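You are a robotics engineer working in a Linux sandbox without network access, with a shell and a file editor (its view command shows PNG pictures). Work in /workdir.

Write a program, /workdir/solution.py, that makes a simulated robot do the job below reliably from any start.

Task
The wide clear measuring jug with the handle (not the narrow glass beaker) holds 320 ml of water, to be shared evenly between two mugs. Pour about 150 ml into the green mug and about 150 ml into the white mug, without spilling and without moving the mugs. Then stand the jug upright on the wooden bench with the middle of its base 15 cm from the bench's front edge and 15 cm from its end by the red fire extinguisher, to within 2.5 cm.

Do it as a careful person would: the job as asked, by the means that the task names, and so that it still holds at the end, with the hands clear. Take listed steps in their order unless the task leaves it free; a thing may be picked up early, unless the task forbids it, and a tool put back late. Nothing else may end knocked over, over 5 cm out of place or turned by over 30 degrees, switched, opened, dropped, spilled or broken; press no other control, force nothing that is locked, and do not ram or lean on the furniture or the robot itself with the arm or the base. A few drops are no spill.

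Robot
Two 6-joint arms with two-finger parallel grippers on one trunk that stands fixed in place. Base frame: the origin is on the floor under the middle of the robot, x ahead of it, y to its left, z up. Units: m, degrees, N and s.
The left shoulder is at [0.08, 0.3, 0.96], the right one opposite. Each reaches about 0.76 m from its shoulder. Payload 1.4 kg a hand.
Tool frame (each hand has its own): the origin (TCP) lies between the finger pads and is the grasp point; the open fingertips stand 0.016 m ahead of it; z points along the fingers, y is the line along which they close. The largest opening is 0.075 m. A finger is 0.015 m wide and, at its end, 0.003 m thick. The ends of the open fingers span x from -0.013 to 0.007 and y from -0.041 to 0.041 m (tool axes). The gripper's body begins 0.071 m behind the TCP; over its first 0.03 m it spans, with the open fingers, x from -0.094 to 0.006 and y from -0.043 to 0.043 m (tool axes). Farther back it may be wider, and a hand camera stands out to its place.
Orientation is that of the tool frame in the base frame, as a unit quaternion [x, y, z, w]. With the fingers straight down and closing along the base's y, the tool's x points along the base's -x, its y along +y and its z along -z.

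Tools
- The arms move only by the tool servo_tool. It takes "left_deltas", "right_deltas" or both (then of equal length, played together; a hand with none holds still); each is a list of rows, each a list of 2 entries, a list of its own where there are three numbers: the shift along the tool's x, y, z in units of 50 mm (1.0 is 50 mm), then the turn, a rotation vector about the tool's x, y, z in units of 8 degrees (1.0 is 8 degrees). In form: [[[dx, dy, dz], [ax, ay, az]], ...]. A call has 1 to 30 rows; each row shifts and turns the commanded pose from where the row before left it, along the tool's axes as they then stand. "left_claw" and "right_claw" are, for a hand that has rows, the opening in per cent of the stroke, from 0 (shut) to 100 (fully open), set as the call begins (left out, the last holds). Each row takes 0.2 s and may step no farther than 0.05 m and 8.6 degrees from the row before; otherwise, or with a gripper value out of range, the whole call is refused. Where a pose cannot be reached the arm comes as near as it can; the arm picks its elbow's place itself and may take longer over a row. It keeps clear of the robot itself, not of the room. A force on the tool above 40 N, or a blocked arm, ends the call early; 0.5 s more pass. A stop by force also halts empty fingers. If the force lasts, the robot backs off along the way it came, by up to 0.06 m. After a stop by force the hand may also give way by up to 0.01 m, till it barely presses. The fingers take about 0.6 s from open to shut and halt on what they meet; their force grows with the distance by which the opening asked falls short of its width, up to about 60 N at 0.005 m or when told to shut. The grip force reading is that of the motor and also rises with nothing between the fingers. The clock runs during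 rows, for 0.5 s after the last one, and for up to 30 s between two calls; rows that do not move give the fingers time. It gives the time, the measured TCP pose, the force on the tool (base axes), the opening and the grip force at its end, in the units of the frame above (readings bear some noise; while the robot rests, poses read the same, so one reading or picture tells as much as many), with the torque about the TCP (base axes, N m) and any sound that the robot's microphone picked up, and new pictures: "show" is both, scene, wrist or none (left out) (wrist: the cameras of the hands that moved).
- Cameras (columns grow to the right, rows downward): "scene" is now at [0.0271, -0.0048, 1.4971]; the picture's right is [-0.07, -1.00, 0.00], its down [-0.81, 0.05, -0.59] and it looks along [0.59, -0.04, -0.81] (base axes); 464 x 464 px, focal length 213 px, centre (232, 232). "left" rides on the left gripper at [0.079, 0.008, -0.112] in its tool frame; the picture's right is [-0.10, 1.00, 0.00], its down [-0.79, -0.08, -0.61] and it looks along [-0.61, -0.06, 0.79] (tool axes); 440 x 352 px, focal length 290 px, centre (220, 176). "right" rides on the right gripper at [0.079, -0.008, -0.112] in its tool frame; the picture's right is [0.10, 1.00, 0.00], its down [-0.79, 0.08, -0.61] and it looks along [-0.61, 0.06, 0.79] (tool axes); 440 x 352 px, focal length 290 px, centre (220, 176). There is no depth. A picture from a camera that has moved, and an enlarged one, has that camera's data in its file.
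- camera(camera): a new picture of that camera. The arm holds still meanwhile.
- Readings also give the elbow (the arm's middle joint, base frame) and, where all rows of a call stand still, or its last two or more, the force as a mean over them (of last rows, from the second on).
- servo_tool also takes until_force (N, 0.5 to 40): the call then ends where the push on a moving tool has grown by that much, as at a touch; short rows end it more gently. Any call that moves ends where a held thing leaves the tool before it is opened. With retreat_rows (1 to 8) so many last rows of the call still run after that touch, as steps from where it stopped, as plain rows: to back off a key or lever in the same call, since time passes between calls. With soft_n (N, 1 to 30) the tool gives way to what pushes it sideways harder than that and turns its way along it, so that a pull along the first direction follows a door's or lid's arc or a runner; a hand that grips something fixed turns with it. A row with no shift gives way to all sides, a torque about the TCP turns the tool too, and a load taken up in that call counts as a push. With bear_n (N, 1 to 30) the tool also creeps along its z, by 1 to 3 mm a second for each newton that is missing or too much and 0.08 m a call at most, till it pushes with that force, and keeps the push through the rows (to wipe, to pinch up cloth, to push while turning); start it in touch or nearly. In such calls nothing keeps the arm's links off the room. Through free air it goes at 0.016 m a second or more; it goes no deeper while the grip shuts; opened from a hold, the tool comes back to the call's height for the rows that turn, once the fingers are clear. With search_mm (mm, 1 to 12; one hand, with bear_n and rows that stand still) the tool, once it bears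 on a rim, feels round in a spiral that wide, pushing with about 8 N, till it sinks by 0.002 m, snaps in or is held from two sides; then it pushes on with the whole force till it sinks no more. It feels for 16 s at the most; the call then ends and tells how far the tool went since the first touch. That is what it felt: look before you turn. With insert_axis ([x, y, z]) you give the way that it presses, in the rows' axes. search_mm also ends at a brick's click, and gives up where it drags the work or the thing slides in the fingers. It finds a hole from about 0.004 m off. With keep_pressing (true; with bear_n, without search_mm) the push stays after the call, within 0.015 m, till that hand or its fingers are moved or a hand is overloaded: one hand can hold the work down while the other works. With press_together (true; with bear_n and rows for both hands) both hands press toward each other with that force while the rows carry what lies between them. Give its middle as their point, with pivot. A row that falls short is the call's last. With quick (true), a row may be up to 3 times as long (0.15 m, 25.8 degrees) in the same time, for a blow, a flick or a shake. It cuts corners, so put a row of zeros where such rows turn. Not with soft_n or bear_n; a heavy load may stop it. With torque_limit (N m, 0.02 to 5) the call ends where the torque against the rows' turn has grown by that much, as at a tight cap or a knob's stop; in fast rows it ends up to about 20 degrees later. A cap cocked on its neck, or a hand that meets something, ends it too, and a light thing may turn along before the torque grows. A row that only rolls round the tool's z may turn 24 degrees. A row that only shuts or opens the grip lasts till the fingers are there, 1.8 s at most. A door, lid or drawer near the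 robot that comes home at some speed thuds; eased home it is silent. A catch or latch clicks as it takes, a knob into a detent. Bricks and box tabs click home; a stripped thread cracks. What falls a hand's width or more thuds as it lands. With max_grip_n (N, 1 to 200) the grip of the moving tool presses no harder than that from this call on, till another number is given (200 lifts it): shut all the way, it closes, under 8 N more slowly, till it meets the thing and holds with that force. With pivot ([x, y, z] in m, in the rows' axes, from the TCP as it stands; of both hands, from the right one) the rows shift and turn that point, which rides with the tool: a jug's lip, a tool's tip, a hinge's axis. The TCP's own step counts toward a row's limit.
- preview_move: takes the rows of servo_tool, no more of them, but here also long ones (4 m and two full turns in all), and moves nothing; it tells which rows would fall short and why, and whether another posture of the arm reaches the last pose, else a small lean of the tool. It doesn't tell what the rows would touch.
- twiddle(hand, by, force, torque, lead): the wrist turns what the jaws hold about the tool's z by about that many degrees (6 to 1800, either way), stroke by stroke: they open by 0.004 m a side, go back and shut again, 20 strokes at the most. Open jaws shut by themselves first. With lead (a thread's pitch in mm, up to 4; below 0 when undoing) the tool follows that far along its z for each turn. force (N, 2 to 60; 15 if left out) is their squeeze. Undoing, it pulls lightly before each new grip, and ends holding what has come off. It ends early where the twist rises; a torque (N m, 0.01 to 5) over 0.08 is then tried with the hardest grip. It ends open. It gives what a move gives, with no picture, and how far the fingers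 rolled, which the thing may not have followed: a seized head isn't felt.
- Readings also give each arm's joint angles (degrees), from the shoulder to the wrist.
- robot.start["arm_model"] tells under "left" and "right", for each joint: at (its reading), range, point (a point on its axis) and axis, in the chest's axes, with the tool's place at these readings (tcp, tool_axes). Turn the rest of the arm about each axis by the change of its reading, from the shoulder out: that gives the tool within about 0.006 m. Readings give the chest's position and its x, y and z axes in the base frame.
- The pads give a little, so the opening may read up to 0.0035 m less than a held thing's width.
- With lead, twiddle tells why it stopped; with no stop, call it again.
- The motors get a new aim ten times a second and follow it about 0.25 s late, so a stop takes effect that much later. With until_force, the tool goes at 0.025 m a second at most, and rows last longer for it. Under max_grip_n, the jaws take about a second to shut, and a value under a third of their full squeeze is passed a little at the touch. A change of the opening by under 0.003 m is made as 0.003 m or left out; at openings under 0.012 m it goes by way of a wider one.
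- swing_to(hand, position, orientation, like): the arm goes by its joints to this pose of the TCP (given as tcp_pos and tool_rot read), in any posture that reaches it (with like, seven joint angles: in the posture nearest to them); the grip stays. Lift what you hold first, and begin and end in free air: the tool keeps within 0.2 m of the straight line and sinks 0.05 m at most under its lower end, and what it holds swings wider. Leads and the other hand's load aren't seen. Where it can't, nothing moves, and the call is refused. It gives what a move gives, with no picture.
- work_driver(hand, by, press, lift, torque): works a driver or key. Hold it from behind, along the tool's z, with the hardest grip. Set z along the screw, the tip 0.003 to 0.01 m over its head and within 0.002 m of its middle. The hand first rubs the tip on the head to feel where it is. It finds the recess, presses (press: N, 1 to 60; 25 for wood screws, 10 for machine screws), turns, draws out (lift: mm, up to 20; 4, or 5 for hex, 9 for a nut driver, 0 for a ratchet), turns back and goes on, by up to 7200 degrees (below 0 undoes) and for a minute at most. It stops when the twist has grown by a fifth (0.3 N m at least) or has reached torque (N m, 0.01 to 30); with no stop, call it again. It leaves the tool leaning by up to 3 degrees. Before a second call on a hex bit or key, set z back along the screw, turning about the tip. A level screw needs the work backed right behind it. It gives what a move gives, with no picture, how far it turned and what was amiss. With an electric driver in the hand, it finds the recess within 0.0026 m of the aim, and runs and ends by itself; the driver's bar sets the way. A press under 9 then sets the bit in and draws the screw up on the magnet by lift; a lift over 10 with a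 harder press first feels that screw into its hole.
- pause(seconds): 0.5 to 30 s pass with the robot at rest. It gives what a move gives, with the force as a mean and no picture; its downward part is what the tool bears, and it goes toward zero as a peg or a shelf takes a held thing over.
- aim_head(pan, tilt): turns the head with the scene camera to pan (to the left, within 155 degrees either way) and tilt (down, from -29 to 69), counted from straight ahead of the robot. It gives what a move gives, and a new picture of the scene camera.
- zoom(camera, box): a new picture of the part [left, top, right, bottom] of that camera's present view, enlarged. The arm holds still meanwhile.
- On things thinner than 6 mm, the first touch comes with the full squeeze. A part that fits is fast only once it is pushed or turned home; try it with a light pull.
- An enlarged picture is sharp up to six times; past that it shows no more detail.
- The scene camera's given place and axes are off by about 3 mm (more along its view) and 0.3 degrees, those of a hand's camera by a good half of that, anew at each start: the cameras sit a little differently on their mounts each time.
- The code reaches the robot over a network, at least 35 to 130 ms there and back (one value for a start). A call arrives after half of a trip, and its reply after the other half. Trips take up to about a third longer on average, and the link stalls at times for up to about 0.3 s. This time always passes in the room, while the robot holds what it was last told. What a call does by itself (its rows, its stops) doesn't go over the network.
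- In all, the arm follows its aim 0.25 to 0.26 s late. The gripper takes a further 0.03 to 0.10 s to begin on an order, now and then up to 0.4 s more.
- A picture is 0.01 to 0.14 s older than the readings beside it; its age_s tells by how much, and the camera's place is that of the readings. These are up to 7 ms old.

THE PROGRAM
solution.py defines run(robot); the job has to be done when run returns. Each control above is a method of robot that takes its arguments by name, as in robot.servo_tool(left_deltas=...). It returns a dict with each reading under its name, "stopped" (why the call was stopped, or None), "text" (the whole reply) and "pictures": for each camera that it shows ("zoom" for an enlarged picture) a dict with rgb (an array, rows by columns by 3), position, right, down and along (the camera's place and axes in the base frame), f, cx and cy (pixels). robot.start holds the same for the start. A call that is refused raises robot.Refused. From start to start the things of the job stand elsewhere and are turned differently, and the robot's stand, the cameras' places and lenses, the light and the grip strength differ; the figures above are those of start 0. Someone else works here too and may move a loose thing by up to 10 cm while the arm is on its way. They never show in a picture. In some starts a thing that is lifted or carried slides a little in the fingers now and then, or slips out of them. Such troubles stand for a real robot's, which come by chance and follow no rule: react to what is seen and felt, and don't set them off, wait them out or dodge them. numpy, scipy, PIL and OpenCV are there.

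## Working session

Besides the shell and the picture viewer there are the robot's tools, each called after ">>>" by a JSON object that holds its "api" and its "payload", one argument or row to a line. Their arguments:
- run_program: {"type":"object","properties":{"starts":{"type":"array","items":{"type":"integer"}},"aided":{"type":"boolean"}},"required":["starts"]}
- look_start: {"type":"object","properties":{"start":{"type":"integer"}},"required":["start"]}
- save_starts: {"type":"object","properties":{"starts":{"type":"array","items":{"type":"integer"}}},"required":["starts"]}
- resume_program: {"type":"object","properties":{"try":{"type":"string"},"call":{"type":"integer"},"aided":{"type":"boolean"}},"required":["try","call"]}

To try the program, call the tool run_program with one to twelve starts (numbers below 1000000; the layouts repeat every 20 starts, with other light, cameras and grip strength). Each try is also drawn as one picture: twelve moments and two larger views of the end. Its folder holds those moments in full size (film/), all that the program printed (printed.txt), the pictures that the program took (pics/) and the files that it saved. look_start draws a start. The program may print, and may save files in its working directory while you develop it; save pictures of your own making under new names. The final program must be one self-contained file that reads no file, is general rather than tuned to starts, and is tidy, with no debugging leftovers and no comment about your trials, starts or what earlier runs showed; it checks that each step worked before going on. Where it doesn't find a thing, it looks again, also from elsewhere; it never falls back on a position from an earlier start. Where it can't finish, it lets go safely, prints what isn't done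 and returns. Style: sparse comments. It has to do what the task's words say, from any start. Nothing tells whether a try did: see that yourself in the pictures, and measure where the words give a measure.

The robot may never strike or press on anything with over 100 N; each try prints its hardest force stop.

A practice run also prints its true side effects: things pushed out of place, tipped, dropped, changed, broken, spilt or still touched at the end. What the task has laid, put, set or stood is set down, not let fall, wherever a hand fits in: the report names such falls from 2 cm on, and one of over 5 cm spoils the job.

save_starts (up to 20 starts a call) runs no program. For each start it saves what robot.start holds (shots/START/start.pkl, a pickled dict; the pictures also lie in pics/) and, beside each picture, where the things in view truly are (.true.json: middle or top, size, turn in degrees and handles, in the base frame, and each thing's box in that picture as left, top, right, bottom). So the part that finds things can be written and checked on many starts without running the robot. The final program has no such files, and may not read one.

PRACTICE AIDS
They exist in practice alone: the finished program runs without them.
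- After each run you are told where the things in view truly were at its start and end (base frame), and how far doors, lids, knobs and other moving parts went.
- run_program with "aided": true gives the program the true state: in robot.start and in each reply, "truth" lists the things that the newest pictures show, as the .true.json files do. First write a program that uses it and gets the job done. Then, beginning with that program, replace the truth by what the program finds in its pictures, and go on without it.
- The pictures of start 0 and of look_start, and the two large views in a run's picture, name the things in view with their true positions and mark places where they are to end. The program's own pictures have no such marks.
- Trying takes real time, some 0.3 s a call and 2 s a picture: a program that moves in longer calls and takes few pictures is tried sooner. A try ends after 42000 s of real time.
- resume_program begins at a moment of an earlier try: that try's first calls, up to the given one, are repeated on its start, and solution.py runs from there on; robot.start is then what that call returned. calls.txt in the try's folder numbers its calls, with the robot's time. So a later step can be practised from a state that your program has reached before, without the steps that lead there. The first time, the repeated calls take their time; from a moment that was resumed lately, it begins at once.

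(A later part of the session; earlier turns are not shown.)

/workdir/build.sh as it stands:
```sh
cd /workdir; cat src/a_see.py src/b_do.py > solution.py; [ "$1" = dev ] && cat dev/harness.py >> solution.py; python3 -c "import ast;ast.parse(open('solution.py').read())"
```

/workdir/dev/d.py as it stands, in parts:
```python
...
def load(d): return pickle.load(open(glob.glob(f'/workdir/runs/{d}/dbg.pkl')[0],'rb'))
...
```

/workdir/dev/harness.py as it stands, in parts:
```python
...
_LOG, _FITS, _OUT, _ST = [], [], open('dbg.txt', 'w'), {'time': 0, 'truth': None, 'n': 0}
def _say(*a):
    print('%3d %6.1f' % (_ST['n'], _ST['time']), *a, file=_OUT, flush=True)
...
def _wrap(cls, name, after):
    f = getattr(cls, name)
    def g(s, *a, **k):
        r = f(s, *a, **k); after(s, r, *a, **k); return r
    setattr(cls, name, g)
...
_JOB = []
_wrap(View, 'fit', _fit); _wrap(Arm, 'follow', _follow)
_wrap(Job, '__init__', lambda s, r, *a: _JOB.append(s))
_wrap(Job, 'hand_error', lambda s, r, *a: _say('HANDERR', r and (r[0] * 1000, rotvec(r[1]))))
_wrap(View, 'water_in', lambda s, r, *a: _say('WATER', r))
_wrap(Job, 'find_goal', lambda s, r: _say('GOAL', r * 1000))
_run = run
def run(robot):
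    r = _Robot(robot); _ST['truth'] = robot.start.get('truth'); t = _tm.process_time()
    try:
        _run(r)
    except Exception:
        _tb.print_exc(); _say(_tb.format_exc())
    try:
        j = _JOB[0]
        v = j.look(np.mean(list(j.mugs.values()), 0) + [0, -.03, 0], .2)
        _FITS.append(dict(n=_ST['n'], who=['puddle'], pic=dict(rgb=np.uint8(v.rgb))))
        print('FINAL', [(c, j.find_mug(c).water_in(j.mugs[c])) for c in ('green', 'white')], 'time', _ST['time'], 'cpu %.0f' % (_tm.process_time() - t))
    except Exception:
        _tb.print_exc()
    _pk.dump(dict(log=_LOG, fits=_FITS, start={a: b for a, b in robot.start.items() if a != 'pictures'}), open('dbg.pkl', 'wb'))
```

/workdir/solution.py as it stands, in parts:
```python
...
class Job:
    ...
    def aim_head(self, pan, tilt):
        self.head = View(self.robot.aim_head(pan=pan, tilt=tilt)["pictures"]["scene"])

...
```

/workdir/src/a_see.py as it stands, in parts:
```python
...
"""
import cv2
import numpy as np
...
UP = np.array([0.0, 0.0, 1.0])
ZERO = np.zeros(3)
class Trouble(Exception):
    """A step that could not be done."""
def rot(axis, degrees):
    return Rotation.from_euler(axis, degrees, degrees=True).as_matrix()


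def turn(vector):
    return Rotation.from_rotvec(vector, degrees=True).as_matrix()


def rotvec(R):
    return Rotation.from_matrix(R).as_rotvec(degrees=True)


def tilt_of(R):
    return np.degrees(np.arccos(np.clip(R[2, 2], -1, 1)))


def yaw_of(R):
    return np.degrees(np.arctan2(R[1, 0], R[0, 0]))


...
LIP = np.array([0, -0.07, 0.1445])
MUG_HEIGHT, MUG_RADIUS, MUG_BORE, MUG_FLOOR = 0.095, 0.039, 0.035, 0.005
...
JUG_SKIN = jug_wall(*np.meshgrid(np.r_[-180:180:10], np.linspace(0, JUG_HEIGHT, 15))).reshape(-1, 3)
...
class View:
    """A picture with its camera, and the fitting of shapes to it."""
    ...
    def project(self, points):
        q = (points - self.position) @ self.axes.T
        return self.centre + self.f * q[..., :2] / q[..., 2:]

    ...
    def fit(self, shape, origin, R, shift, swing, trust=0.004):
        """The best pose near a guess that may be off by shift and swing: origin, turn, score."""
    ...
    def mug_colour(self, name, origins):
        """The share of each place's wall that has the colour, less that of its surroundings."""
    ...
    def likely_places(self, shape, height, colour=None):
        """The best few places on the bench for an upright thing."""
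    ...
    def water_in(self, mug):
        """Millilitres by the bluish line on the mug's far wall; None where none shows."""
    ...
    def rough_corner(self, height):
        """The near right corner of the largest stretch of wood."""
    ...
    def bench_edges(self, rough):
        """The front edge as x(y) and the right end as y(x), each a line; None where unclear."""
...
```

```bash
cd /workdir && cut -c1-230 runs/011_start14/dbg.txt; python3 -c "
import pickle
d=pickle.load(open('runs/011_start14/dbg.pkl','rb'))
for n,k,r in d['log'][:6]: print(n,list(r.keys()))
print(d['log'][3][2]['text'][:1500])
"
```

```text
  1    3.2 left 13 err [0.3 0.  0.8] [ 0.1  0.3 -0. ] w 0.0750 
  2    6.5 right 14 err [-0.1 -0.2 -1.9] [0.1 0.7 0. ] w 0.0750 
  5    7.6 FIT fitted<find_mug<survey mug score 0.74 at [583.2 108.8 859.1] moved [-0.8 -3.2 -0.9] [0. 0. 0.] tilt 0.0 yaw 0.0 
  7    7.6 FIT fitted<find_mug<survey mug score 0.86 at [591.5 -55.1 862.4] moved [-4.5  0.9  2.4] [ 0. -0. -0.] tilt 0.0 yaw -0.0 
  9    7.6 GOAL [ 627.9 -237.6  860.8]
 11    7.6 FIT fitted<<genexpr><find_jug jug score 1.67 at [602.8 249.3 861.7] moved [-0.3 -3.5  0.5] [ 0.3 -0.1  0.9] tilt 0.3 yaw 0.9 TRUE dc [-0.6  7.2  2.3] tilt 0
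 12   16.1 left 9 err [-4.4  1.1 -2.8] [-0.2 -0.1  0. ] w 0.0307 
 13   17.3 left 2 err [2.  0.5 1.5] [-0.  -0.3 -0. ] w 0.0307 
 14   18.2 left 2 err [ 1.1 -0.7  0.4] [-0.1 -0.  -0.1] w 0.0307 
 15   18.2 FIT fitted<find_jug<take_by_handle jug score 1.63 at [602.7 249.2 861.8] moved [-0.4 -0.9 -0.3] [ 0.3 -0.1  0. ] tilt 0.3 yaw 1.0 TRUE dc [-0.7  7.1  2.4] tilt 0
 16   18.2 FIT hand_error<g<take_by_handle jug score 0.83 at [601.8 241.2 838.6] moved [ 10.4 -12.3 -25.9] [ 1.6  5.9 -2.8] tilt 6.1 yaw -1.8 TRUE dc [  6.7  -2.7 -20.9] tilt 0
 16   18.2 HANDERR (array([-19.7,   6. ,   7.4]), array([-1.6, -5.9,  2.8]))
 17   22.6 left 5 err [2.5 2.6 5.3] [ 0.3 -0.4  0.4] w 0.0307 
 18   23.5 left 2 err [ 0.  -0.7  0.6] [ 0.1 -0.1  0.1] w 0.0307 
 19   23.5 FIT fitted<find_jug<take_by_handle jug score 1.61 at [602.9 249.3 861.6] moved [-0.  -0.7 -0.6] [ 0.3 -0.1  0. ] tilt 0.3 yaw 1.0 TRUE dc [-0.5  7.2  2.2] tilt 0
 20   23.5 FIT hand_error<g<take_by_handle jug score 0.70 at [603.6 241.1 837.8] moved [-3.4  0.3 -5.4] [-0.6 -1.8  3.1] tilt 4.2 yaw 1.3 TRUE dc [  5.5  -1.7 -21.6] tilt 0
 20   23.5 HANDERR (array([-8.9, 10.4, 17.8]), array([-0.9, -4.1, -0.3]))
 21   27.5 left 3 err [-0.9 -1.2 -0. ] [ 0.   0.1 -0.7] w 0.0307 
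 22   30.3 left 11 err [-2.6  0.6 -4.8] [-0.   0.4  0.3] w 0.0307 
 23   31.2 left 2 err [-1.5  0.2 -4.6] [-0.   0.7  0.3] w 0.0307 
 24   32.2 left 2 err [-1.1  0.3 -4.1] [-0.   0.8  0.2] w 0.0307 
 25   34.3 left 7 err [0.7 0.3 1.3] [ 0.1 -0.2 -0.1] w 0.0099 
 26   37.3 left 12 err [-11.7  -0.7 -54.6] [ 1.6  8.8 -0.2] w 0.0099 tilt 4.0 base z 14
 27   37.3 FIT sight<lift<do jug score 1.37 at [586.8 245.1 871.7] moved [-2.4 -4.7 -4.5] [ 1.   0.6 -4.4] tilt 4.4 yaw -3.6 TRUE dc [0.2 7.4 0.9] tilt 5
 28   41.5 left 9 err [ 4.5  3.  -4.4] [-0.1  0.7 -0.4] w 0.0099 tilt 0.7 base z 57
 29   43.9 left 9 err [ 6.2 -4.   1.3] [-0.7 -0.8  0.6] w 0.0099 tilt 1.0 base z 127
 30   43.9 FIT sight<lift<do jug score 1.51 at [587.9 244.7 989.3] moved [-0.9 -0.5  0.8] [ 0.4  0.  -0.4] tilt 0.8 yaw -4.7 TRUE dc [-0.8  7.3  1.8] tilt 1
 31   43.9 FIT fitted<find_mug<pour mug score 0.75 at [583.2 108.9 859. ] moved [ 0.1  0.1 -0.1] [ 0. -0.  0.] tilt 0.0 yaw 0.0 
 32   51.1 left 19 err [-1.   1.3 12.9] [ 0.  -0.4 -0.4] w 0.0099 tilt 34.1 base z 109 lip [ 1.8 26.2 96. ]
 33   51.1 FIT sight<pour<do jug score 1.30 at [606.4 281.3 969.2] moved [4.4 9.  0.8] [-0.6 -0.5  1.9] tilt 33.6 yaw -6.5 TRUE dc [-0.9  6.3  2. ] tilt 33
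 34   55.3 left 10 err [0.8 0.2 1.9] [ 0.2 -0.3 -0.3] w 0.0099 tilt 42.3 base z 82 lip [ 3.8 25.1 48.5]
 35   55.3 FIT sight<pour<do jug score 1.03 at [606.7 283.4 943.8] moved [-1.1  1.4  0.1] [0.4 0.2 0.4] tilt 42.6 yaw -8.0 TRUE dc [-2.5  6.9  3.5] tilt 42
 36   55.3 FIT fitted<find_mug<pour mug score 0.76 at [583.2 108.8 859. ] moved [-0.  -0.1  0. ] [0. 0. 0.] tilt 0.0 yaw 0.0 
 37   60.6 left 10 err [ 0.2 -1.1  1.4] [ 0.1 -0.1  0.1] w 0.0098 tilt 50.2 base z 79 lip [ 3.3 17.8 24.9]
 38   60.6 FIT sight<pour<do jug score 1.03 at [610.9 282.7 935.8] moved [ 4.2  2.3 -1.4] [-1.1 -0.   0.5] tilt 49.1 yaw -7.4 TRUE dc [0.8 7.3 0.8] tilt 49
 39   68.7 left 30 err [ 3.6 -0.3  0.8] [ 0.  -1.  -0.3] w 0.0098 tilt 67.1 base z 116 lip [ 7.3 16.5 14.3]
 41   71.9 left 8 err [ 2.7 -4.3  6.1] [-0.1 -1.5  0.3] w 0.0098 tilt 51.2 base z 96 lip [ 8.6 16.  38.6]
 43   73.5 FIT fitted<find_mug<pour mug score 0.75 at [583.1 108.8 859.2] moved [-0.  -0.   0.1] [ 0.  0. -0.] tilt 0.0 yaw -0.0 
 43   73.5 WATER 131.80944677217664
 44   81.2 left 30 err [-2.7  4.7  5.2] [-0.5 -0.2  0.2] w 0.0098 tilt 67.8 base z 123 lip [ 0.4 20.1 19.3]
 46   84.4 left 8 err [ 1.8 -3.7 -2.9] [ 0.4 -0.2  0.1] w 0.0097 tilt 52.3 base z 89 lip [ 5.3 17.4 28.7]
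 48   85.9 FIT fitted<find_mug<pour mug score 0.73 at [583.4 108.8 858.8] moved [ 0.3  0.  -0.3] [0. 0. 0.] tilt 0.0 yaw 0.0 
 48   85.9 WATER 160.67282927703292
 49   89.7 left 9 err [-3.6  0.9 -8.9] [ 0.1  1.4 -0.3] w 0.0097 tilt 38.2 base z 87 lip [-2.2 25.8 64.6]
 50   89.7 FIT fitted<find_mug<pour mug score 0.86 at [591.3 -55.  862.6] moved [-0.2  0.1  0.1] [ 0. -0. -0.] tilt 0.0 yaw -0.0 
 51   96.1 left 22 err [ 4.   1.4 10.3] [ 0.8 -1.9  0.1] w 0.0098 tilt 45.1 base z 187 lip [ 15.7  25.4 142.7]
 52   96.1 FIT sight<pour<do jug score 1.10 at [ 659.6  105.9 1049.7] moved [-4.9 -6.  -1.3] [ 1.1 -0.3  0.1] tilt 46.3 yaw -21.7 TRUE dc [-1.2  6.7  0.8] tilt 46
 53  100.5 left 10 err [ 0.5 -0.1 -0.4] [ 0.1  0.4 -0. ] w 0.0098 tilt 51.7 base z 161 lip [ 9.2 23.2 98.4]
 54  100.5 FIT sight<pour<do jug score 1.03 at [ 657.4  114.7 1020.1] moved [1.3 0.5 1.1] [-0.8  0.1  0.9] tilt 50.8 yaw -20.9 TRUE dc [-2.   6.1  1.8] tilt 51
 55  100.5 FIT fitted<find_mug<pour mug score 0.85 at [591.1 -55.1 862.8] moved [-0.2 -0.1  0.2] [ 0. -0.  0.] tilt 0.0 yaw 0.0 
 56  106.1 left 10 err [-0.9  0.7  6.2] [-0.3 -0.7  0.1] w 0.0098 tilt 59.7 base z 156 lip [ 9.8 23.3 71. ]
 57  106.1 FIT sight<pour<do jug score 0.83 at [ 660.4  118.7 1016.1] moved [0.9 1.6 0.9] [0.  1.1 0.2] tilt 59.3 yaw -21.5 TRUE dc [-0.4  5.8  1.3] tilt 60
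 58  114.5 left 30 err [ 1.5 -0.3  9. ] [-0.6 -1.9  0. ] w 0.0097 tilt 82.0 base z 168 lip [12.5 13.6 21.9]
 60  117.7 left 8 err [  1.6  -5.5 -12.6] [ 0.9  0.5 -0.2] w 0.0097 tilt 66.6 base z 149 lip [ 9.5 19.7 45.4]
 62  119.3 FIT fitted<find_mug<pour mug score 0.84 at [591.  -55.1 862.9] moved [-0.1 -0.   0.1] [ 0. -0.  0.] tilt 0.0 yaw 0.0 
 62  119.3 WATER 143.35479977411916
 63  122.9 left 9 err [ 0.1 -0.  -1.1] [-0.   0.1  0.1] w 0.0097 tilt 51.7 base z 180 lip [  9.4  23.1 117.6]
 64  127.1 left 18 err [-2.6  5.1 11. ] [ 0.6 -0.6 -0.2] w 0.0097 tilt 0.8 base z 150
 65  130.0 left 12 err [-2.   2.1  3.3] [ 0.6 -0.7 -0.2] w 0.0097 tilt 1.0 base z 102
 66  130.0 FIT sight<hand_over<do jug score 1.37 at [375.7  -9.8 969.7] moved [-12.  -10.3   5.5] [-0.5 -2.6 -2.1] tilt 3.4 yaw -32.4 TRUE dc [ 0.6  7.1 -0.5] tilt 3
 67  133.2 left 3 err [-2.3 -0.2  3.6] [-0.6 -0.5 -0. ] w 0.0097 tilt 0.8 base z 104
 68  133.2 FIT sight<hand_over<do jug score 1.47 at [378.5  -2.1 963.6] moved [-2.1 -0.4 -1.5] [-0.  -0.5 -0.9] tilt 1.2 yaw -31.0 TRUE dc [ 1.1  6.8 -1. ] tilt 1
 69  138.4 right 14 err [ 0.8 -0.8  1. ] [-0.1 -0.6  0. ] w 0.0449 
 70  140.8 right 9 err [-2.4 -1.2 -0.9] [-0.6  0.3  0.2] w 0.0449 
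 71  141.7 right 2 err [ 0.1 -0.   0.2] [0.  0.  0.2] w 0.0449 
 72  143.5 right 6 err [1.2 2.3 1.7] [ 0.3 -0.1 -0.4] w 0.0449 
 73  144.4 right 2 err [-0.2  0.9  1.2] [ 0.3 -0.1 -0. ] w 0.0449 
 74  144.4 FIT hand_error<g<take_by_rim jug score 0.51 at [377.6   6.7 989.4] moved [-3.2 -0.1 21.2] [ 4.1 -0.1 -1.8] tilt 3.6 yaw -32.8 TRUE dc [ 0.4 10.2 25.7] tilt 1
 74  144.4 HANDERR (array([  4.3,  -2.3, -18.6]), array([-4.1,  0.1,  1.8]))
 75  147.0 right 3 err [ 0.4 -0.5 -7.3] [-0.6  0.4  0.2] w 0.0449 
 76  148.0 right 2 err [0.4 0.  1.6] [ 0.3 -0.1 -0. ] w 0.0449 
 77  148.0 FIT hand_error<g<take_by_rim jug score 0.80 at [377.7   8.8 989.9] moved [-1.   1.6  0.6] [-0.3 -0.4 -0. ] tilt 3.5 yaw -32.8 TRUE dc [-0.  12.7 26.1] tilt 1
 77  148.0 HANDERR (array([  5.2,  -3.9, -19.2]), array([-3.7,  0.6,  1.8]))
 78  150.9 right 6 err [-1.1 -0.5  4.1] [ 0.9 -0.3  0. ] w 0.0449 
 79  151.9 right 2 err [-0.6 -0.3  2.9] [ 0.4 -0.3  0.2] w 0.0449 
 80  152.8 right 2 err [ 0.4 -0.9 -0.5] [-0.3  0.2 -0.2] w 0.0449 
 81  154.6 right 6 err [-1.2 -1.5 -4.4] [-0.7  0.5 -0.5] w 0.0449 
 82  155.6 right 2 err [ 0.7  0.3 -1. ] [-0.3 -0.  -0.1] w 0.0449 
 83  158.5 right 12 err [0.5 0.8 8.3] [ 0.8 -0.5  0.2] w 0.0449 
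 84  159.7 right 3 err [ 0.1  0.8 -3.1] [0.  0.1 0.2] w 0.0449 
 85  160.6 right 2 err [ 0.5  0.3 -3.1] [-0.1  0.1  0.2] w 0.0449 
 86  163.8 right 7 err [-0.4 -1.2  1.4] [-0.5 -0.1  0.1] w 0.0080 
 87  165.9 left 7 err [ 1.5 -0.2  4.6] [-1.3 -0.7  0.3] w 0.0295 
 88  168.7 left 11 err [ 5.  -2.5 16.9] [-1.8 -2.3 -0.3] w 0.0295 
 89  171.6 left 12 err [-3.6 -0.7 -2.1] [-0.2  0.3  0.5] w 0.0295 
 90  171.6 FIT sight<hand_over<do jug score 1.17 at [381.4  -0.4 960.6] moved [-1.2  5.2 -2.7] [-0.4 -0.3 -3.5] tilt 1.6 yaw -34.5 TRUE dc [0.6 6.6 0.1] tilt 2
 91  176.5 right 15 err [ -1.1  -1.2 -16.7] [-0.4  3.1 -0.7] w 0.0066 tilt 3.1 base z 108
 92  179.9 right 14 err [-1.8 -1.6  4.7] [-0.1 -0.9 -0.1] w 0.0066 tilt 0.9 base z 115
 93  179.9 FIT sight<set_down<do jug score 1.20 at [ 624.1 -226.   979.1] moved [-3.3  7.5  2.6] [1.9 0.1 1.1] tilt 2.0 yaw -58.9 TRUE dc [-1.7  8.6  0. ] tilt 2
 94  183.9 right 10 err [-1.2  2.9 -9. ] [0.8 1.5 0.4] w 0.0066 tilt 1.7 base z 22
 95  183.9 FIT sight<set_down<do jug score 1.22 at [ 623.2 -231.1  883. ] moved [0.3 2.5 0.3] [-0.1  0.  -0.4] tilt 1.6 yaw -60.1 TRUE dc [-1.7  8.7  0.2] tilt 2
 96  186.6 right 4 err [-0.8  1.5 -2.3] [-0.1  0.3  0.1] w 0.0066 tilt 0.3 base z 8
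 97  187.9 right 4 err [0.5 0.3 3. ] [-0.2 -0.5  0.1] w 0.0066 tilt 0.5 base z -0
 98  190.1 right 7 err [ 3.6 -0.8  4.3] [ 0.1 -1.4 -0. ] w 0.0336 
 99  192.8 right 11 err [ 2.3 -0.1 11.1] [-0.  -1.9  0. ] w 0.0336 
100  197.2 right 19 err [0.3 0.4 5.4] [ 0.5  0.1 -0. ] w 0.0336 
101  197.2 FIT fitted<find_jug<set_down jug score 1.47 at [ 628.3 -235.5  860.5] moved [ 0.7  1.2 -0.4] [0.3 0.1 0.1] tilt 0.3 yaw -59.9 TRUE dc [-2.3  8.8  1.1] tilt 0
103  197.2 FIT fitted<find_mug<run mug score 0.74 at [583.3 108.8 859. ] moved [-0.1 -0.   0.2] [ 0.  0. -0.] tilt 0.0 yaw -0.0 
103  197.2 WATER 159.71071652687104
104  197.2 FIT fitted<find_mug<run mug score 0.86 at [591.4 -55.1 862.6] moved [ 0.4  0.  -0.3] [ 0. -0.  0.] tilt 0.0 yaw 0.0 
104  197.2 WATER 142.39268702395728
servo_tool ['stopped', 'text', 'time', 'left_tcp_pos', 'left_tool_rot', 'left_ft_force', 'left_ft_torque', 'left_width', 'left_grip_force', 'left_joint angles', 'left_elbow', 'right_tcp_pos', 'right_tool_rot', 'right_ft_force', 'right_ft_torque', 'right_width', 'right_grip_force', 'right_joint angles', 'right_elbow', "left joints allow a turn about the tool's z of", 'chest position', 'chest axes', 'head pan, tilt', 'truth']
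servo_tool ['stopped', 'text', 'time', 'left_tcp_pos', 'left_tool_rot', 'left_ft_force', 'left_ft_torque', 'left_width', 'left_grip_force', 'left_joint angles', 'left_elbow', 'right_tcp_pos', 'right_tool_rot', 'right_ft_force', 'right_ft_torque', 'right_width', 'right_grip_force', 'right_joint angles', 'right_elbow', "right joints allow a turn about the tool's z of", 'chest position', 'chest axes', 'head pan, tilt', 'truth']
aim_head ['stopped', 'text', 'time', 'left_tcp_pos', 'left_tool_rot', 'left_ft_force', 'left_ft_torque', 'left_width', 'left_grip_force', 'left_joint angles', 'left_elbow', 'right_tcp_pos', 'right_tool_rot', 'right_ft_force', 'right_ft_torque', 'right_width', 'right_grip_force', 'right_joint angles', 'right_elbow', 'chest position', 'chest axes', 'head pan, tilt', 'truth']
zoom ['stopped', 'text', '1.57 times; it has an f, cx and cy of its own', 'truth']
zoom ['stopped', 'text', '5.95 times; it has an f, cx and cy of its own', 'truth']
zoom ['stopped', 'text', '1.57 times; it has an f, cx and cy of its own', 'truth']
1.57 times; it has an f, cx and cy of its own
```

```bash
cd /workdir && cp src/b_do.py dev/b_do_v1.py && cat > src/b_do.py <<'EOF'


# ---- Arms

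ROW_TIME = 0.2


def tool(azimuth, pitch):
    """Fingers pointing that way and that far down, closing on a level line."""
    return rot("z", azimuth) @ rot("y", pitch + 90)


def eased(rows):
    return (1 - np.cos(np.pi * np.arange(1, rows + 1) / rows)) / 2


def apart(a, b):
    return np.linalg.norm((a - b)[:2])


class Arm:
    def __init__(self, robot, side, park):
        self.robot, self.side, self.park = robot, side, park
        self.read(robot.start)
        self.aim = self.R
        self.hold = None

    def read(self, reply):
        self.p = np.array(reply[self.side + "_tcp_pos"], float)
        self.R = Rotation.from_quat(reply[self.side + "_tool_rot"]).as_matrix()
        self.width = reply[self.side + "_width"]

    def play(self, poses, claw=None, **options):
        """One pose to a row, keeping the lead that the command has over the soft arm."""
        lead, p, aim, rows = self.aim @ self.R.T, self.p, self.aim, []
        for next_p, next_R in poses:
            next_aim = lead @ next_R
            rows.append([(aim.T @ (next_p - p) / 0.05).tolist(), (rotvec(aim.T @ next_aim) / 8).tolist()])
            p, aim = next_p, next_aim
        options[self.side + "_deltas"] = rows
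        if claw is not None:
            options[self.side + "_claw"] = claw
        reply = self.robot.servo_tool(**options)
        self.read(reply)
        self.aim = self.R if reply["stopped"] else aim
        return reply["stopped"]

    def follow(self, poses, **options):
        stopped = self.play(poses, **options)
        if self.hold and self.width < 0.0012:
            self.hold = None
            raise Trouble("the jug slipped out of the %s hand" % self.side)
        if stopped and self.hold:
            # A stop takes the command's lead away, and the load would pull the arm down.
            self.play(self.line(self.p + 0.05 * UP, self.R, 0.15, 40))
        if stopped:
            raise Trouble("the %s arm was stopped: %s" % (self.side, stopped))

    def line(self, p, R, speed, spin, pivot=ZERO):
        start, end, swing = self.p + self.R @ pivot, p + R @ pivot, rotvec(R @ self.R.T)
        length = max(np.linalg.norm(end - start), np.linalg.norm(p - self.p))
        seconds = 1.6 * max(length / speed, np.linalg.norm(swing) / spin)
        steps = eased(min(int(seconds / ROW_TIME) + 2, 30))
        turns = [turn(swing * t) @ self.R for t in steps]
        return [(start + (end - start) * t - Q @ pivot, Q) for t, Q in zip(steps, turns)]

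    def move(self, p, R, speed=0.2, spin=40, pivot=ZERO, **options):
        self.follow(self.line(np.array(p, float), R, speed, spin, pivot), **options)

    def reach(self, p, R, speed=0.2, **options):
        """Moves, and makes up for what the arm fell short by."""
        for _ in range(3):
            self.move(p, R, speed, **options)
            if np.linalg.norm(self.p - p) < 0.002:
                break

    def grip(self, opening, **options):
        self.follow([(self.p, self.R)] * 7, claw=opening, **options)

    def let_go(self):
        """Opens the fingers and draws them back: off the handle, or up from the rim."""
        self.hold = None
        self.grip(45)
        away = -self.R[:, 2] if self.side == "left" else UP
        self.move(self.p + 0.07 * away, self.R, 0.06)

    def withdraw(self):
        self.move(*self.park, speed=0.25)

    def jug(self):
        """Where the held jug is by the readings and the last sight of it."""
        return self.p + self.R @ self.hold[0], self.R @ self.hold[1]

    def note_jug(self, origin, R):
        self.hold = self.R.T @ (origin - self.p), self.R.T @ R

    def pose_for(self, point, place, R):
        """The tool's pose that brings a point of the held jug to a place, with the jug turned so."""
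        turned = R @ self.hold[1].T
        return place - R @ point - turned @ self.hold[0], turned

    def carry(self, point, place, R, speed=0.08, spin=16):
        self.move(*self.pose_for(point, place, R), speed, spin, self.hold[0] + self.hold[1] @ point)


# ---- The job

FILL, SHARE = 320, 150
BENCH_GUESS = 0.86
HEAD_POSES = (0, 48), (-12, 42), (12, 52)
HANDLE_GRIP = np.array([0.004, 0.0955, 0.106])
RIM_GRIP = np.array([0.006, -0.057, 0.125]), rot("x", 3.7) @ tool(0, 38)
LEFT_AT_TILT = np.array([[320, 245, 170, 131, 85, 47, 23, 12, 5], [58, 63, 68.3, 71.3, 75, 78.5, 81.2, 83, 85]])


def tilt_leaving(ml):
    return np.interp(-ml, -LEFT_AT_TILT[0], LEFT_AT_TILT[1])


class Job:
    def __init__(self, robot):
        self.robot = robot
        self.left = Arm(robot, "left", ([0.36, 0.36, 1.04], tool(5, 20)))
        self.right = Arm(robot, "right", ([0.28, -0.58, 1.05], tool(-50, 30)))
        self.bench, self.mugs, self.stand, self.goal = BENCH_GUESS, {}, None, None
        self.water, self.due, self.placed = {}, ["green", "white"], False
        self.head_poses = itertools.cycle(HEAD_POSES)

    # Looking

    def turn_head(self):
        pan, tilt = next(self.head_poses)
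        self.head = View(self.robot.aim_head(pan=pan, tilt=tilt)["pictures"]["scene"])

    def search(self, finder, what):
        """Looks for something, and again with the head turned."""
        for _ in HEAD_POSES:
            found = finder()
            if found is not None:
                return found
            self.turn_head()
        raise Trouble(what + " was not found")

    def look(self, point, half_width):
        """An enlarged picture that takes in so much to each side of a point."""
        size = len(self.head.rgb)
        depth = (point - self.head.position) @ self.head.axes[2]
        half = int(np.clip(self.head.f * half_width / depth, size / 12 + 1, size / 2))
        u, v = (int(c) for c in np.clip(self.head.project(point), half, size - half))
        box = [u - half, v - half, u + half, v + half]
        return View(self.robot.zoom(camera="scene", box=box)["pictures"]["zoom"])

    def overview(self):
        return self.look(np.array([0.6, 0.0, self.bench]), 0.56)

    def find_mug(self, colour):
        """Notes where the mug stands, and gives the picture of it."""
        def guesses():
            if colour in self.mugs:
                yield self.mugs[colour]
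            yield from self.overview().likely_places(mug_lines, self.bench, colour)

        def finder():
            for guess in guesses():
                view = self.look(guess + 0.06 * UP, 0.14)
                place, _, score = view.fit(mug_lines, guess, np.eye(3), 0.01, 0.01)
                if score > 0.5 and view.mug_colour(colour, place[None])[0] > 0.4:
                    self.mugs[colour] = place
                    return view

        return self.search(finder, "the %s mug" % colour)

    def find_jug(self):
        """Notes where the jug stands, and gives how far that is from where it was."""
        def guesses():
            if self.stand:
                yield *self.stand, 8
            yaw = yaw_of(self.stand[1]) if self.stand else 0
            for place in self.overview().likely_places(jug_lines, self.bench):
                yield place, rot("z", yaw), 25

        def finder():
            for place, R, swing in guesses():
                view = self.look(place + 0.07 * UP, 0.15)
                origin, R, score = view.fit(jug_lines, place, R, [0.01, 0.01, 0.003], [0.3, 0.3, swing])
                if score > 1.0:
                    return origin, rot("z", yaw_of(R))

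        before, self.stand = self.stand, self.search(finder, "the standing jug")
        return apart(before[0], self.stand[0]) if before else 0

    def find_goal(self):
        def finder():
            rough = self.overview().rough_corner(self.bench)
            if rough is not None:
                return self.look(rough + [0.12, 0.12, 0], 0.26).bench_edges(rough)

        front, end = self.search(finder, "the bench's corner")
        xy = np.linalg.solve([[1, -front[0]], [-end[0], 1]], [front[1] + 0.15, end[1] + 0.15])
        self.goal = np.r_[xy, self.bench]

    def survey(self):
        self.left.withdraw()
        self.right.withdraw()
        self.turn_head()
        for colour in self.due:
            self.find_mug(colour)
        self.bench = np.mean([mug[2] for mug in self.mugs.values()])
        self.find_jug()
        self.find_goal()

    def sight(self, arm, shift=0.008, swing=2.5):
        """Corrects the held jug's pose by a picture; tells whether the jug was made out."""
        origin, R = arm.jug()
        view = self.look(origin + R @ [0, -0.02, 0.09], 0.15)
        near = view.fit(jug_lines, origin, R, shift, swing, 0.01)
        if near[2] < 0.9:
            far = view.fit(jug_lines, origin, R, 0.02, 8)
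            near = far if far[2] > max(near[2] + 0.15, 0.6) else near
        if near[2] > 0.45:
            arm.note_jug(*near[:2])
        return near[2] > 0.45

    def insist(self, arm):
        self.search(lambda: self.sight(arm, 0.012, 3.5) or None, "the jug in the hand")

    def hand_error(self, arm, origin, R, error):
        """By the hand's camera, the motion (shift, turn) from the tool's read pose to its true one."""
        view = View(self.robot.camera(camera=arm.side)["pictures"][arm.side])
        back = error[1].T
        guess = arm.p + back @ (origin - arm.p - error[0]), back @ R
        seen, seen_R, score = view.fit(jug_lines, *guess, 0.012, 3, 0.008)
        if score < 0.45:
            return error
        twist = R @ seen_R.T
        return origin + twist @ (arm.p - seen) - arm.p, twist

    # Taking the jug

    def take_by_handle(self):
        arm, error = self.left, (ZERO, np.eye(3))

        def go(back, up, pitch, speed):
            origin, R = self.stand
            place = origin + R @ (HANDLE_GRIP + [-back, 0, up])
            arm.reach(place - error[0], error[1].T @ R @ tool(0, pitch), speed, claw=40)

        for back, up, pitch in ((0.12, 0.03, 30), (0.08, 0.0, 10), (0.045, 0.0, 10)):
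            go(back, up, pitch, 0.12)
            if self.find_jug() > 0.01:
                arm.move(arm.p - 0.05 * arm.R[:, 2], arm.R, 0.1)
                return
            if back > 0.05:
                error = self.hand_error(arm, *self.stand, error)
        go(0, 0, 10, 0.05)
        arm.grip(0)
        if not 0.007 < arm.width < 0.014:
            raise Trouble("the jug's handle was missed")
        arm.note_jug(*self.stand)
        origin, R = self.stand
        # The wrist turns up by as much as the load will bend it down.
        arm.move(arm.p + 0.065 * UP, R @ rot("y", -5) @ rot("x", -3) @ R.T @ arm.R, 0.05)
        self.insist(arm)
        arm.carry(ZERO, origin + 0.06 * UP, R, 0.06)
        arm.carry(ZERO, np.r_[min(origin[0], 0.58), origin[1], self.bench + 0.125], rot("z", -5))
        self.insist(arm)

    def take_by_rim(self, origin, R, azimuth):
        """Pinches the wall on the right of a hand that points along the azimuth."""
        arm, error, side = self.right, (ZERO, np.eye(3)), rot("z", azimuth)
        place, turned = origin + side @ RIM_GRIP[0], side @ RIM_GRIP[1]

        def go(back, up, speed):
            arm.reach(place + side @ [-back, 0, up] - error[0], error[1].T @ turned, speed, claw=60)

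        go(0.11, 0.06, 0.2)
        for _ in range(2):
            go(0.10, 0.01, 0.1)
            error = self.hand_error(arm, origin, R, error)
        go(0.08, 0.06, 0.1)
        go(0.024, 0.06, 0.1)
        go(0, 0, 0.05)
        arm.grip(0, max_grip_n=35)
        if not 0.002 < arm.width < 0.014:
            raise Trouble("the jug's rim was missed")
        arm.note_jug(origin, R)

    def hand_over(self):
        left, right, R = self.left, self.right, rot("z", -30)
        if left.jug()[0][0] > 0.5:
            left.carry(ZERO, np.array([0.50, 0.02, self.bench + 0.14]), R, 0.1, 25)
        for _ in range(2):
            left.carry(ZERO, np.array([0.38, 0.0, self.bench + 0.1]), R, 0.1, 25)
            self.insist(left)
        right.move([0.30, -0.28, 1.14], tool(10, 38), 0.25, claw=60)
        self.take_by_rim(*left.jug(), 30)
        left.let_go()
        left.withdraw()
        self.insist(right)
        right.carry(ZERO, np.r_[0.40, self.goal[1], self.bench + 0.125], rot("z", -60), 0.15, 30)

    def take_from_bench(self):
        """With the right hand, clear of spout and handle."""
        arm, (origin, R) = self.right, self.stand
        azimuth = max((0, 15, -15, 30, -30, 45), key=lambda a: min(abs(np.sin(np.radians(a - yaw_of(R)))), 0.7))
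        arm.move([0.36, origin[1] - 0.1, self.bench + 0.24], tool(azimuth, 38), 0.25, claw=60)
        self.take_by_rim(origin, R, azimuth)
        arm.move(arm.p + 0.05 * UP, arm.R, 0.06)
        self.insist(arm)
        arm.carry(ZERO, origin + 0.12 * UP, R)

    # Pouring

    def lip_place(self, colour, R, gap):
        """The lowest place of the lip over a mug that keeps the jug clear of mugs and bench."""
        mug, skin = self.mugs[colour], (JUG_SKIN - LIP) @ R.T
        behind, height = np.cross(UP, R[:, 0]), 0.02
        for _ in range(2):
            lip = mug + behind * (0.014 + 0.2 * min(height, 0.055))
            room = np.full(len(skin), 0.015 - MUG_HEIGHT)
            for other in self.mugs.values():
                out = np.linalg.norm((lip + skin - other)[:, :2], axis=1)
                room = np.maximum(room, np.interp(out, [0.046, 0.085, 0.11], [0, -0.027, -0.095]))
            height = np.max(room - skin[:, 2]) + gap
        return lip + (MUG_HEIGHT + height) * UP

    def pouring_pose(self, colour, tilt, gap):
        mug = self.mugs[colour]
        yaw = np.clip(np.degrees(np.arctan2(mug[1] - 0.3, mug[0] - 0.06)) + 12, -30, -5)
        R = rot("z", yaw) @ rot("x", tilt)
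        return LIP, self.lip_place(colour, R, gap), R

    def tip(self, colour, tilt, gap, seconds):
        """Turns the jug to that tilt with its lip over the mug."""
        arm, first = self.left, tilt_of(self.left.jug()[1])
        p, R = arm.pose_for(*self.pouring_pose(colour, first, gap))
        shift, swing, poses = arm.p - p, rotvec(arm.R @ R.T), []
        for t in eased(round(seconds / ROW_TIME)):
            p, R = arm.pose_for(*self.pouring_pose(colour, first + (tilt - first) * t, gap))
            rest = max(0, 1 - 2.5 * t)
            poses.append((p + shift * rest, turn(swing * rest) @ R))
        arm.follow(poses)

    def pour(self):
        arm, colour = self.left, self.due[0]
        full = FILL - sum(ml for name, ml in self.water.items() if name != colour)
        brink = tilt_leaving(full - self.water.get(colour, 0)) - 2
        self.find_mug(colour)
        mug = self.mugs[colour]
        arm.carry(*self.pouring_pose(colour, brink - 22, 0.05))
        self.insist(arm)
        for short, gap in ((14, 0.03), (6, 0.015)):
            self.find_mug(colour)
            if apart(mug, self.mugs[colour]) > 0.01:
                arm.carry(*self.raised())
                return
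            self.tip(colour, brink - short, gap, 2)
            self.sight(arm)
        tilt = tilt_leaving(full - SHARE - 2)
        for _ in range(3):
            self.tip(colour, tilt, 0.012, 6)
            reached = tilt_of(arm.jug()[1])
            self.peak = self.look(mug + [0, 0.07, 0.13], 0.17), arm.jug()
            self.tip(colour, reached - 16, 0.025, 1.6)
            self.robot.pause(seconds=1.0)
            ml = self.find_mug(colour).water_in(self.mugs[colour])
            self.water[colour] = ml or 100
            if self.water[colour] > SHARE - 14:
                break
            tilt = reached + (SHARE - 20 - self.water[colour]) / 13
        self.due.remove(colour)
        arm.carry(*self.pouring_pose(colour, tilt - 30, 0.05))

    def raised(self):
        """A pose for the tipped jug that is clear of the mugs wherever they stand."""
        origin, R = self.left.jug()
        lowest = np.min((origin + JUG_SKIN @ R.T)[:, 2])
        return ZERO, origin + max(self.bench + MUG_HEIGHT + 0.03 - lowest, 0) * UP, R

    # Setting down

    def put_down(self, arm, place):
        R = rot("z", yaw_of(arm.jug()[1]))
        arm.carry(ZERO, place + 0.11 * UP, R, 0.12, 25)
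        self.sight(arm, 0.012, 3)
        arm.carry(ZERO, place + 0.03 * UP, R)
        self.sight(arm)
        for _ in range(8):
            gap = arm.jug()[0][2] - self.bench
            if gap < 0.001:
                break
            arm.carry(ZERO, place + max(gap - 0.012, -0.003) * UP, R, 0.04)
        self.stand = place, R
        arm.let_go()
        arm.withdraw()

    def step(self):
        """Does what comes next from the state that things are in."""
        if self.goal is None:
            self.survey()
        elif self.right.hold:
            self.put_down(self.right, self.goal)
        elif self.left.hold:
            self.pour() if self.due else self.hand_over()
        else:
            self.find_jug()
            if self.due or self.stand[0][1] > 0.05:
                self.take_by_handle()
            elif apart(self.stand[0], self.goal) > 0.014:
                self.take_from_bench()
            else:
                self.placed = True

    def recover(self):
        for arm in (self.right, self.left):
            if not arm.hold:
                arm.let_go()
                arm.withdraw()

    def do(self):
        troubles = 0
        for _ in range(20):
            try:
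                self.step()
            except (Trouble, self.robot.Refused) as trouble:
                print("Trouble:", trouble)
                troubles += 1
                self.recover()
            if self.placed or troubles > 4:
                break
        for arm in (self.left, self.right):
            if arm.hold:
                self.put_down(arm, self.stand[0] if arm is self.left else self.goal)
        print(self.water, self.due, self.placed)


def run(robot):
    Job(robot).do()
EOF
sed -i 's/^import cv2$/import itertools\n\nimport cv2/' src/a_see.py
python3 - <<'EOF'
s=open('/workdir/dev/harness.py').read()
s=s.replace("_wrap(Arm, 'follow', _follow)","_wrap(Arm, 'play', _follow)")
s=s.replace("_wrap(Job, 'find_goal', lambda s, r: _say('GOAL', r * 1000))","""_wrap(Job, 'find_goal', lambda s, r: _say('GOAL', s.goal * 1000))
_PEAKS = []
def _tip(s, r, colour, tilt, gap, seconds):
    if seconds == 1.6:
        _PEAKS.append((_ST['n'], colour, s.peak, s.mugs[colour], _ST['truth']))
_wrap(Job, 'tip', _tip)
def _peaks():
    for n, colour, (v, g), mug, T in _PEAKS:
        _ST['truth'] = T; n0 = _ST['n']; _ST['n'] = n
        o, R, sc = v.fit(jug_lines, *g, 0.008, 2.5, 0.01)
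        print('PEAK', colour, 'read %.1f seen %.1f (%.2f)' % (tilt_of(g[1]), tilt_of(R), sc), 'true', [x['tilt'] for x in T or [] if x['name'] == 'measuring jug'], 'ml at peak', v.water_in(mug), 'lip', (o + R @ LIP - mug - MUG_HEIGHT * UP) * 1000)
        _FITS[-1]['who'] = ['peak', colour]; _FITS[-1]['mug'] = mug; _ST['n'] = n0""")
s=s.replace("'cpu %.0f' % (_tm.process_time() - t))","'cpu %.0f' % (_tm.process_time() - t)); _peaks()")
s=s.replace("_wrap(View, 'water_in', lambda s, r, *a: _say('WATER', r))","_wrap(View, 'water_in', lambda s, r, *a: (_say('WATER', r), _W.append(r and round(r))))\n_W = []")
s=s.replace("print('FINAL',","print('WATERS', _W); print('FINAL',")
open('/workdir/dev/harness.py','w').write(s)
EOF
sh build.sh dev; python3 -c "import solution"; rm -f dbg.txt
```

```text
(no output)
```

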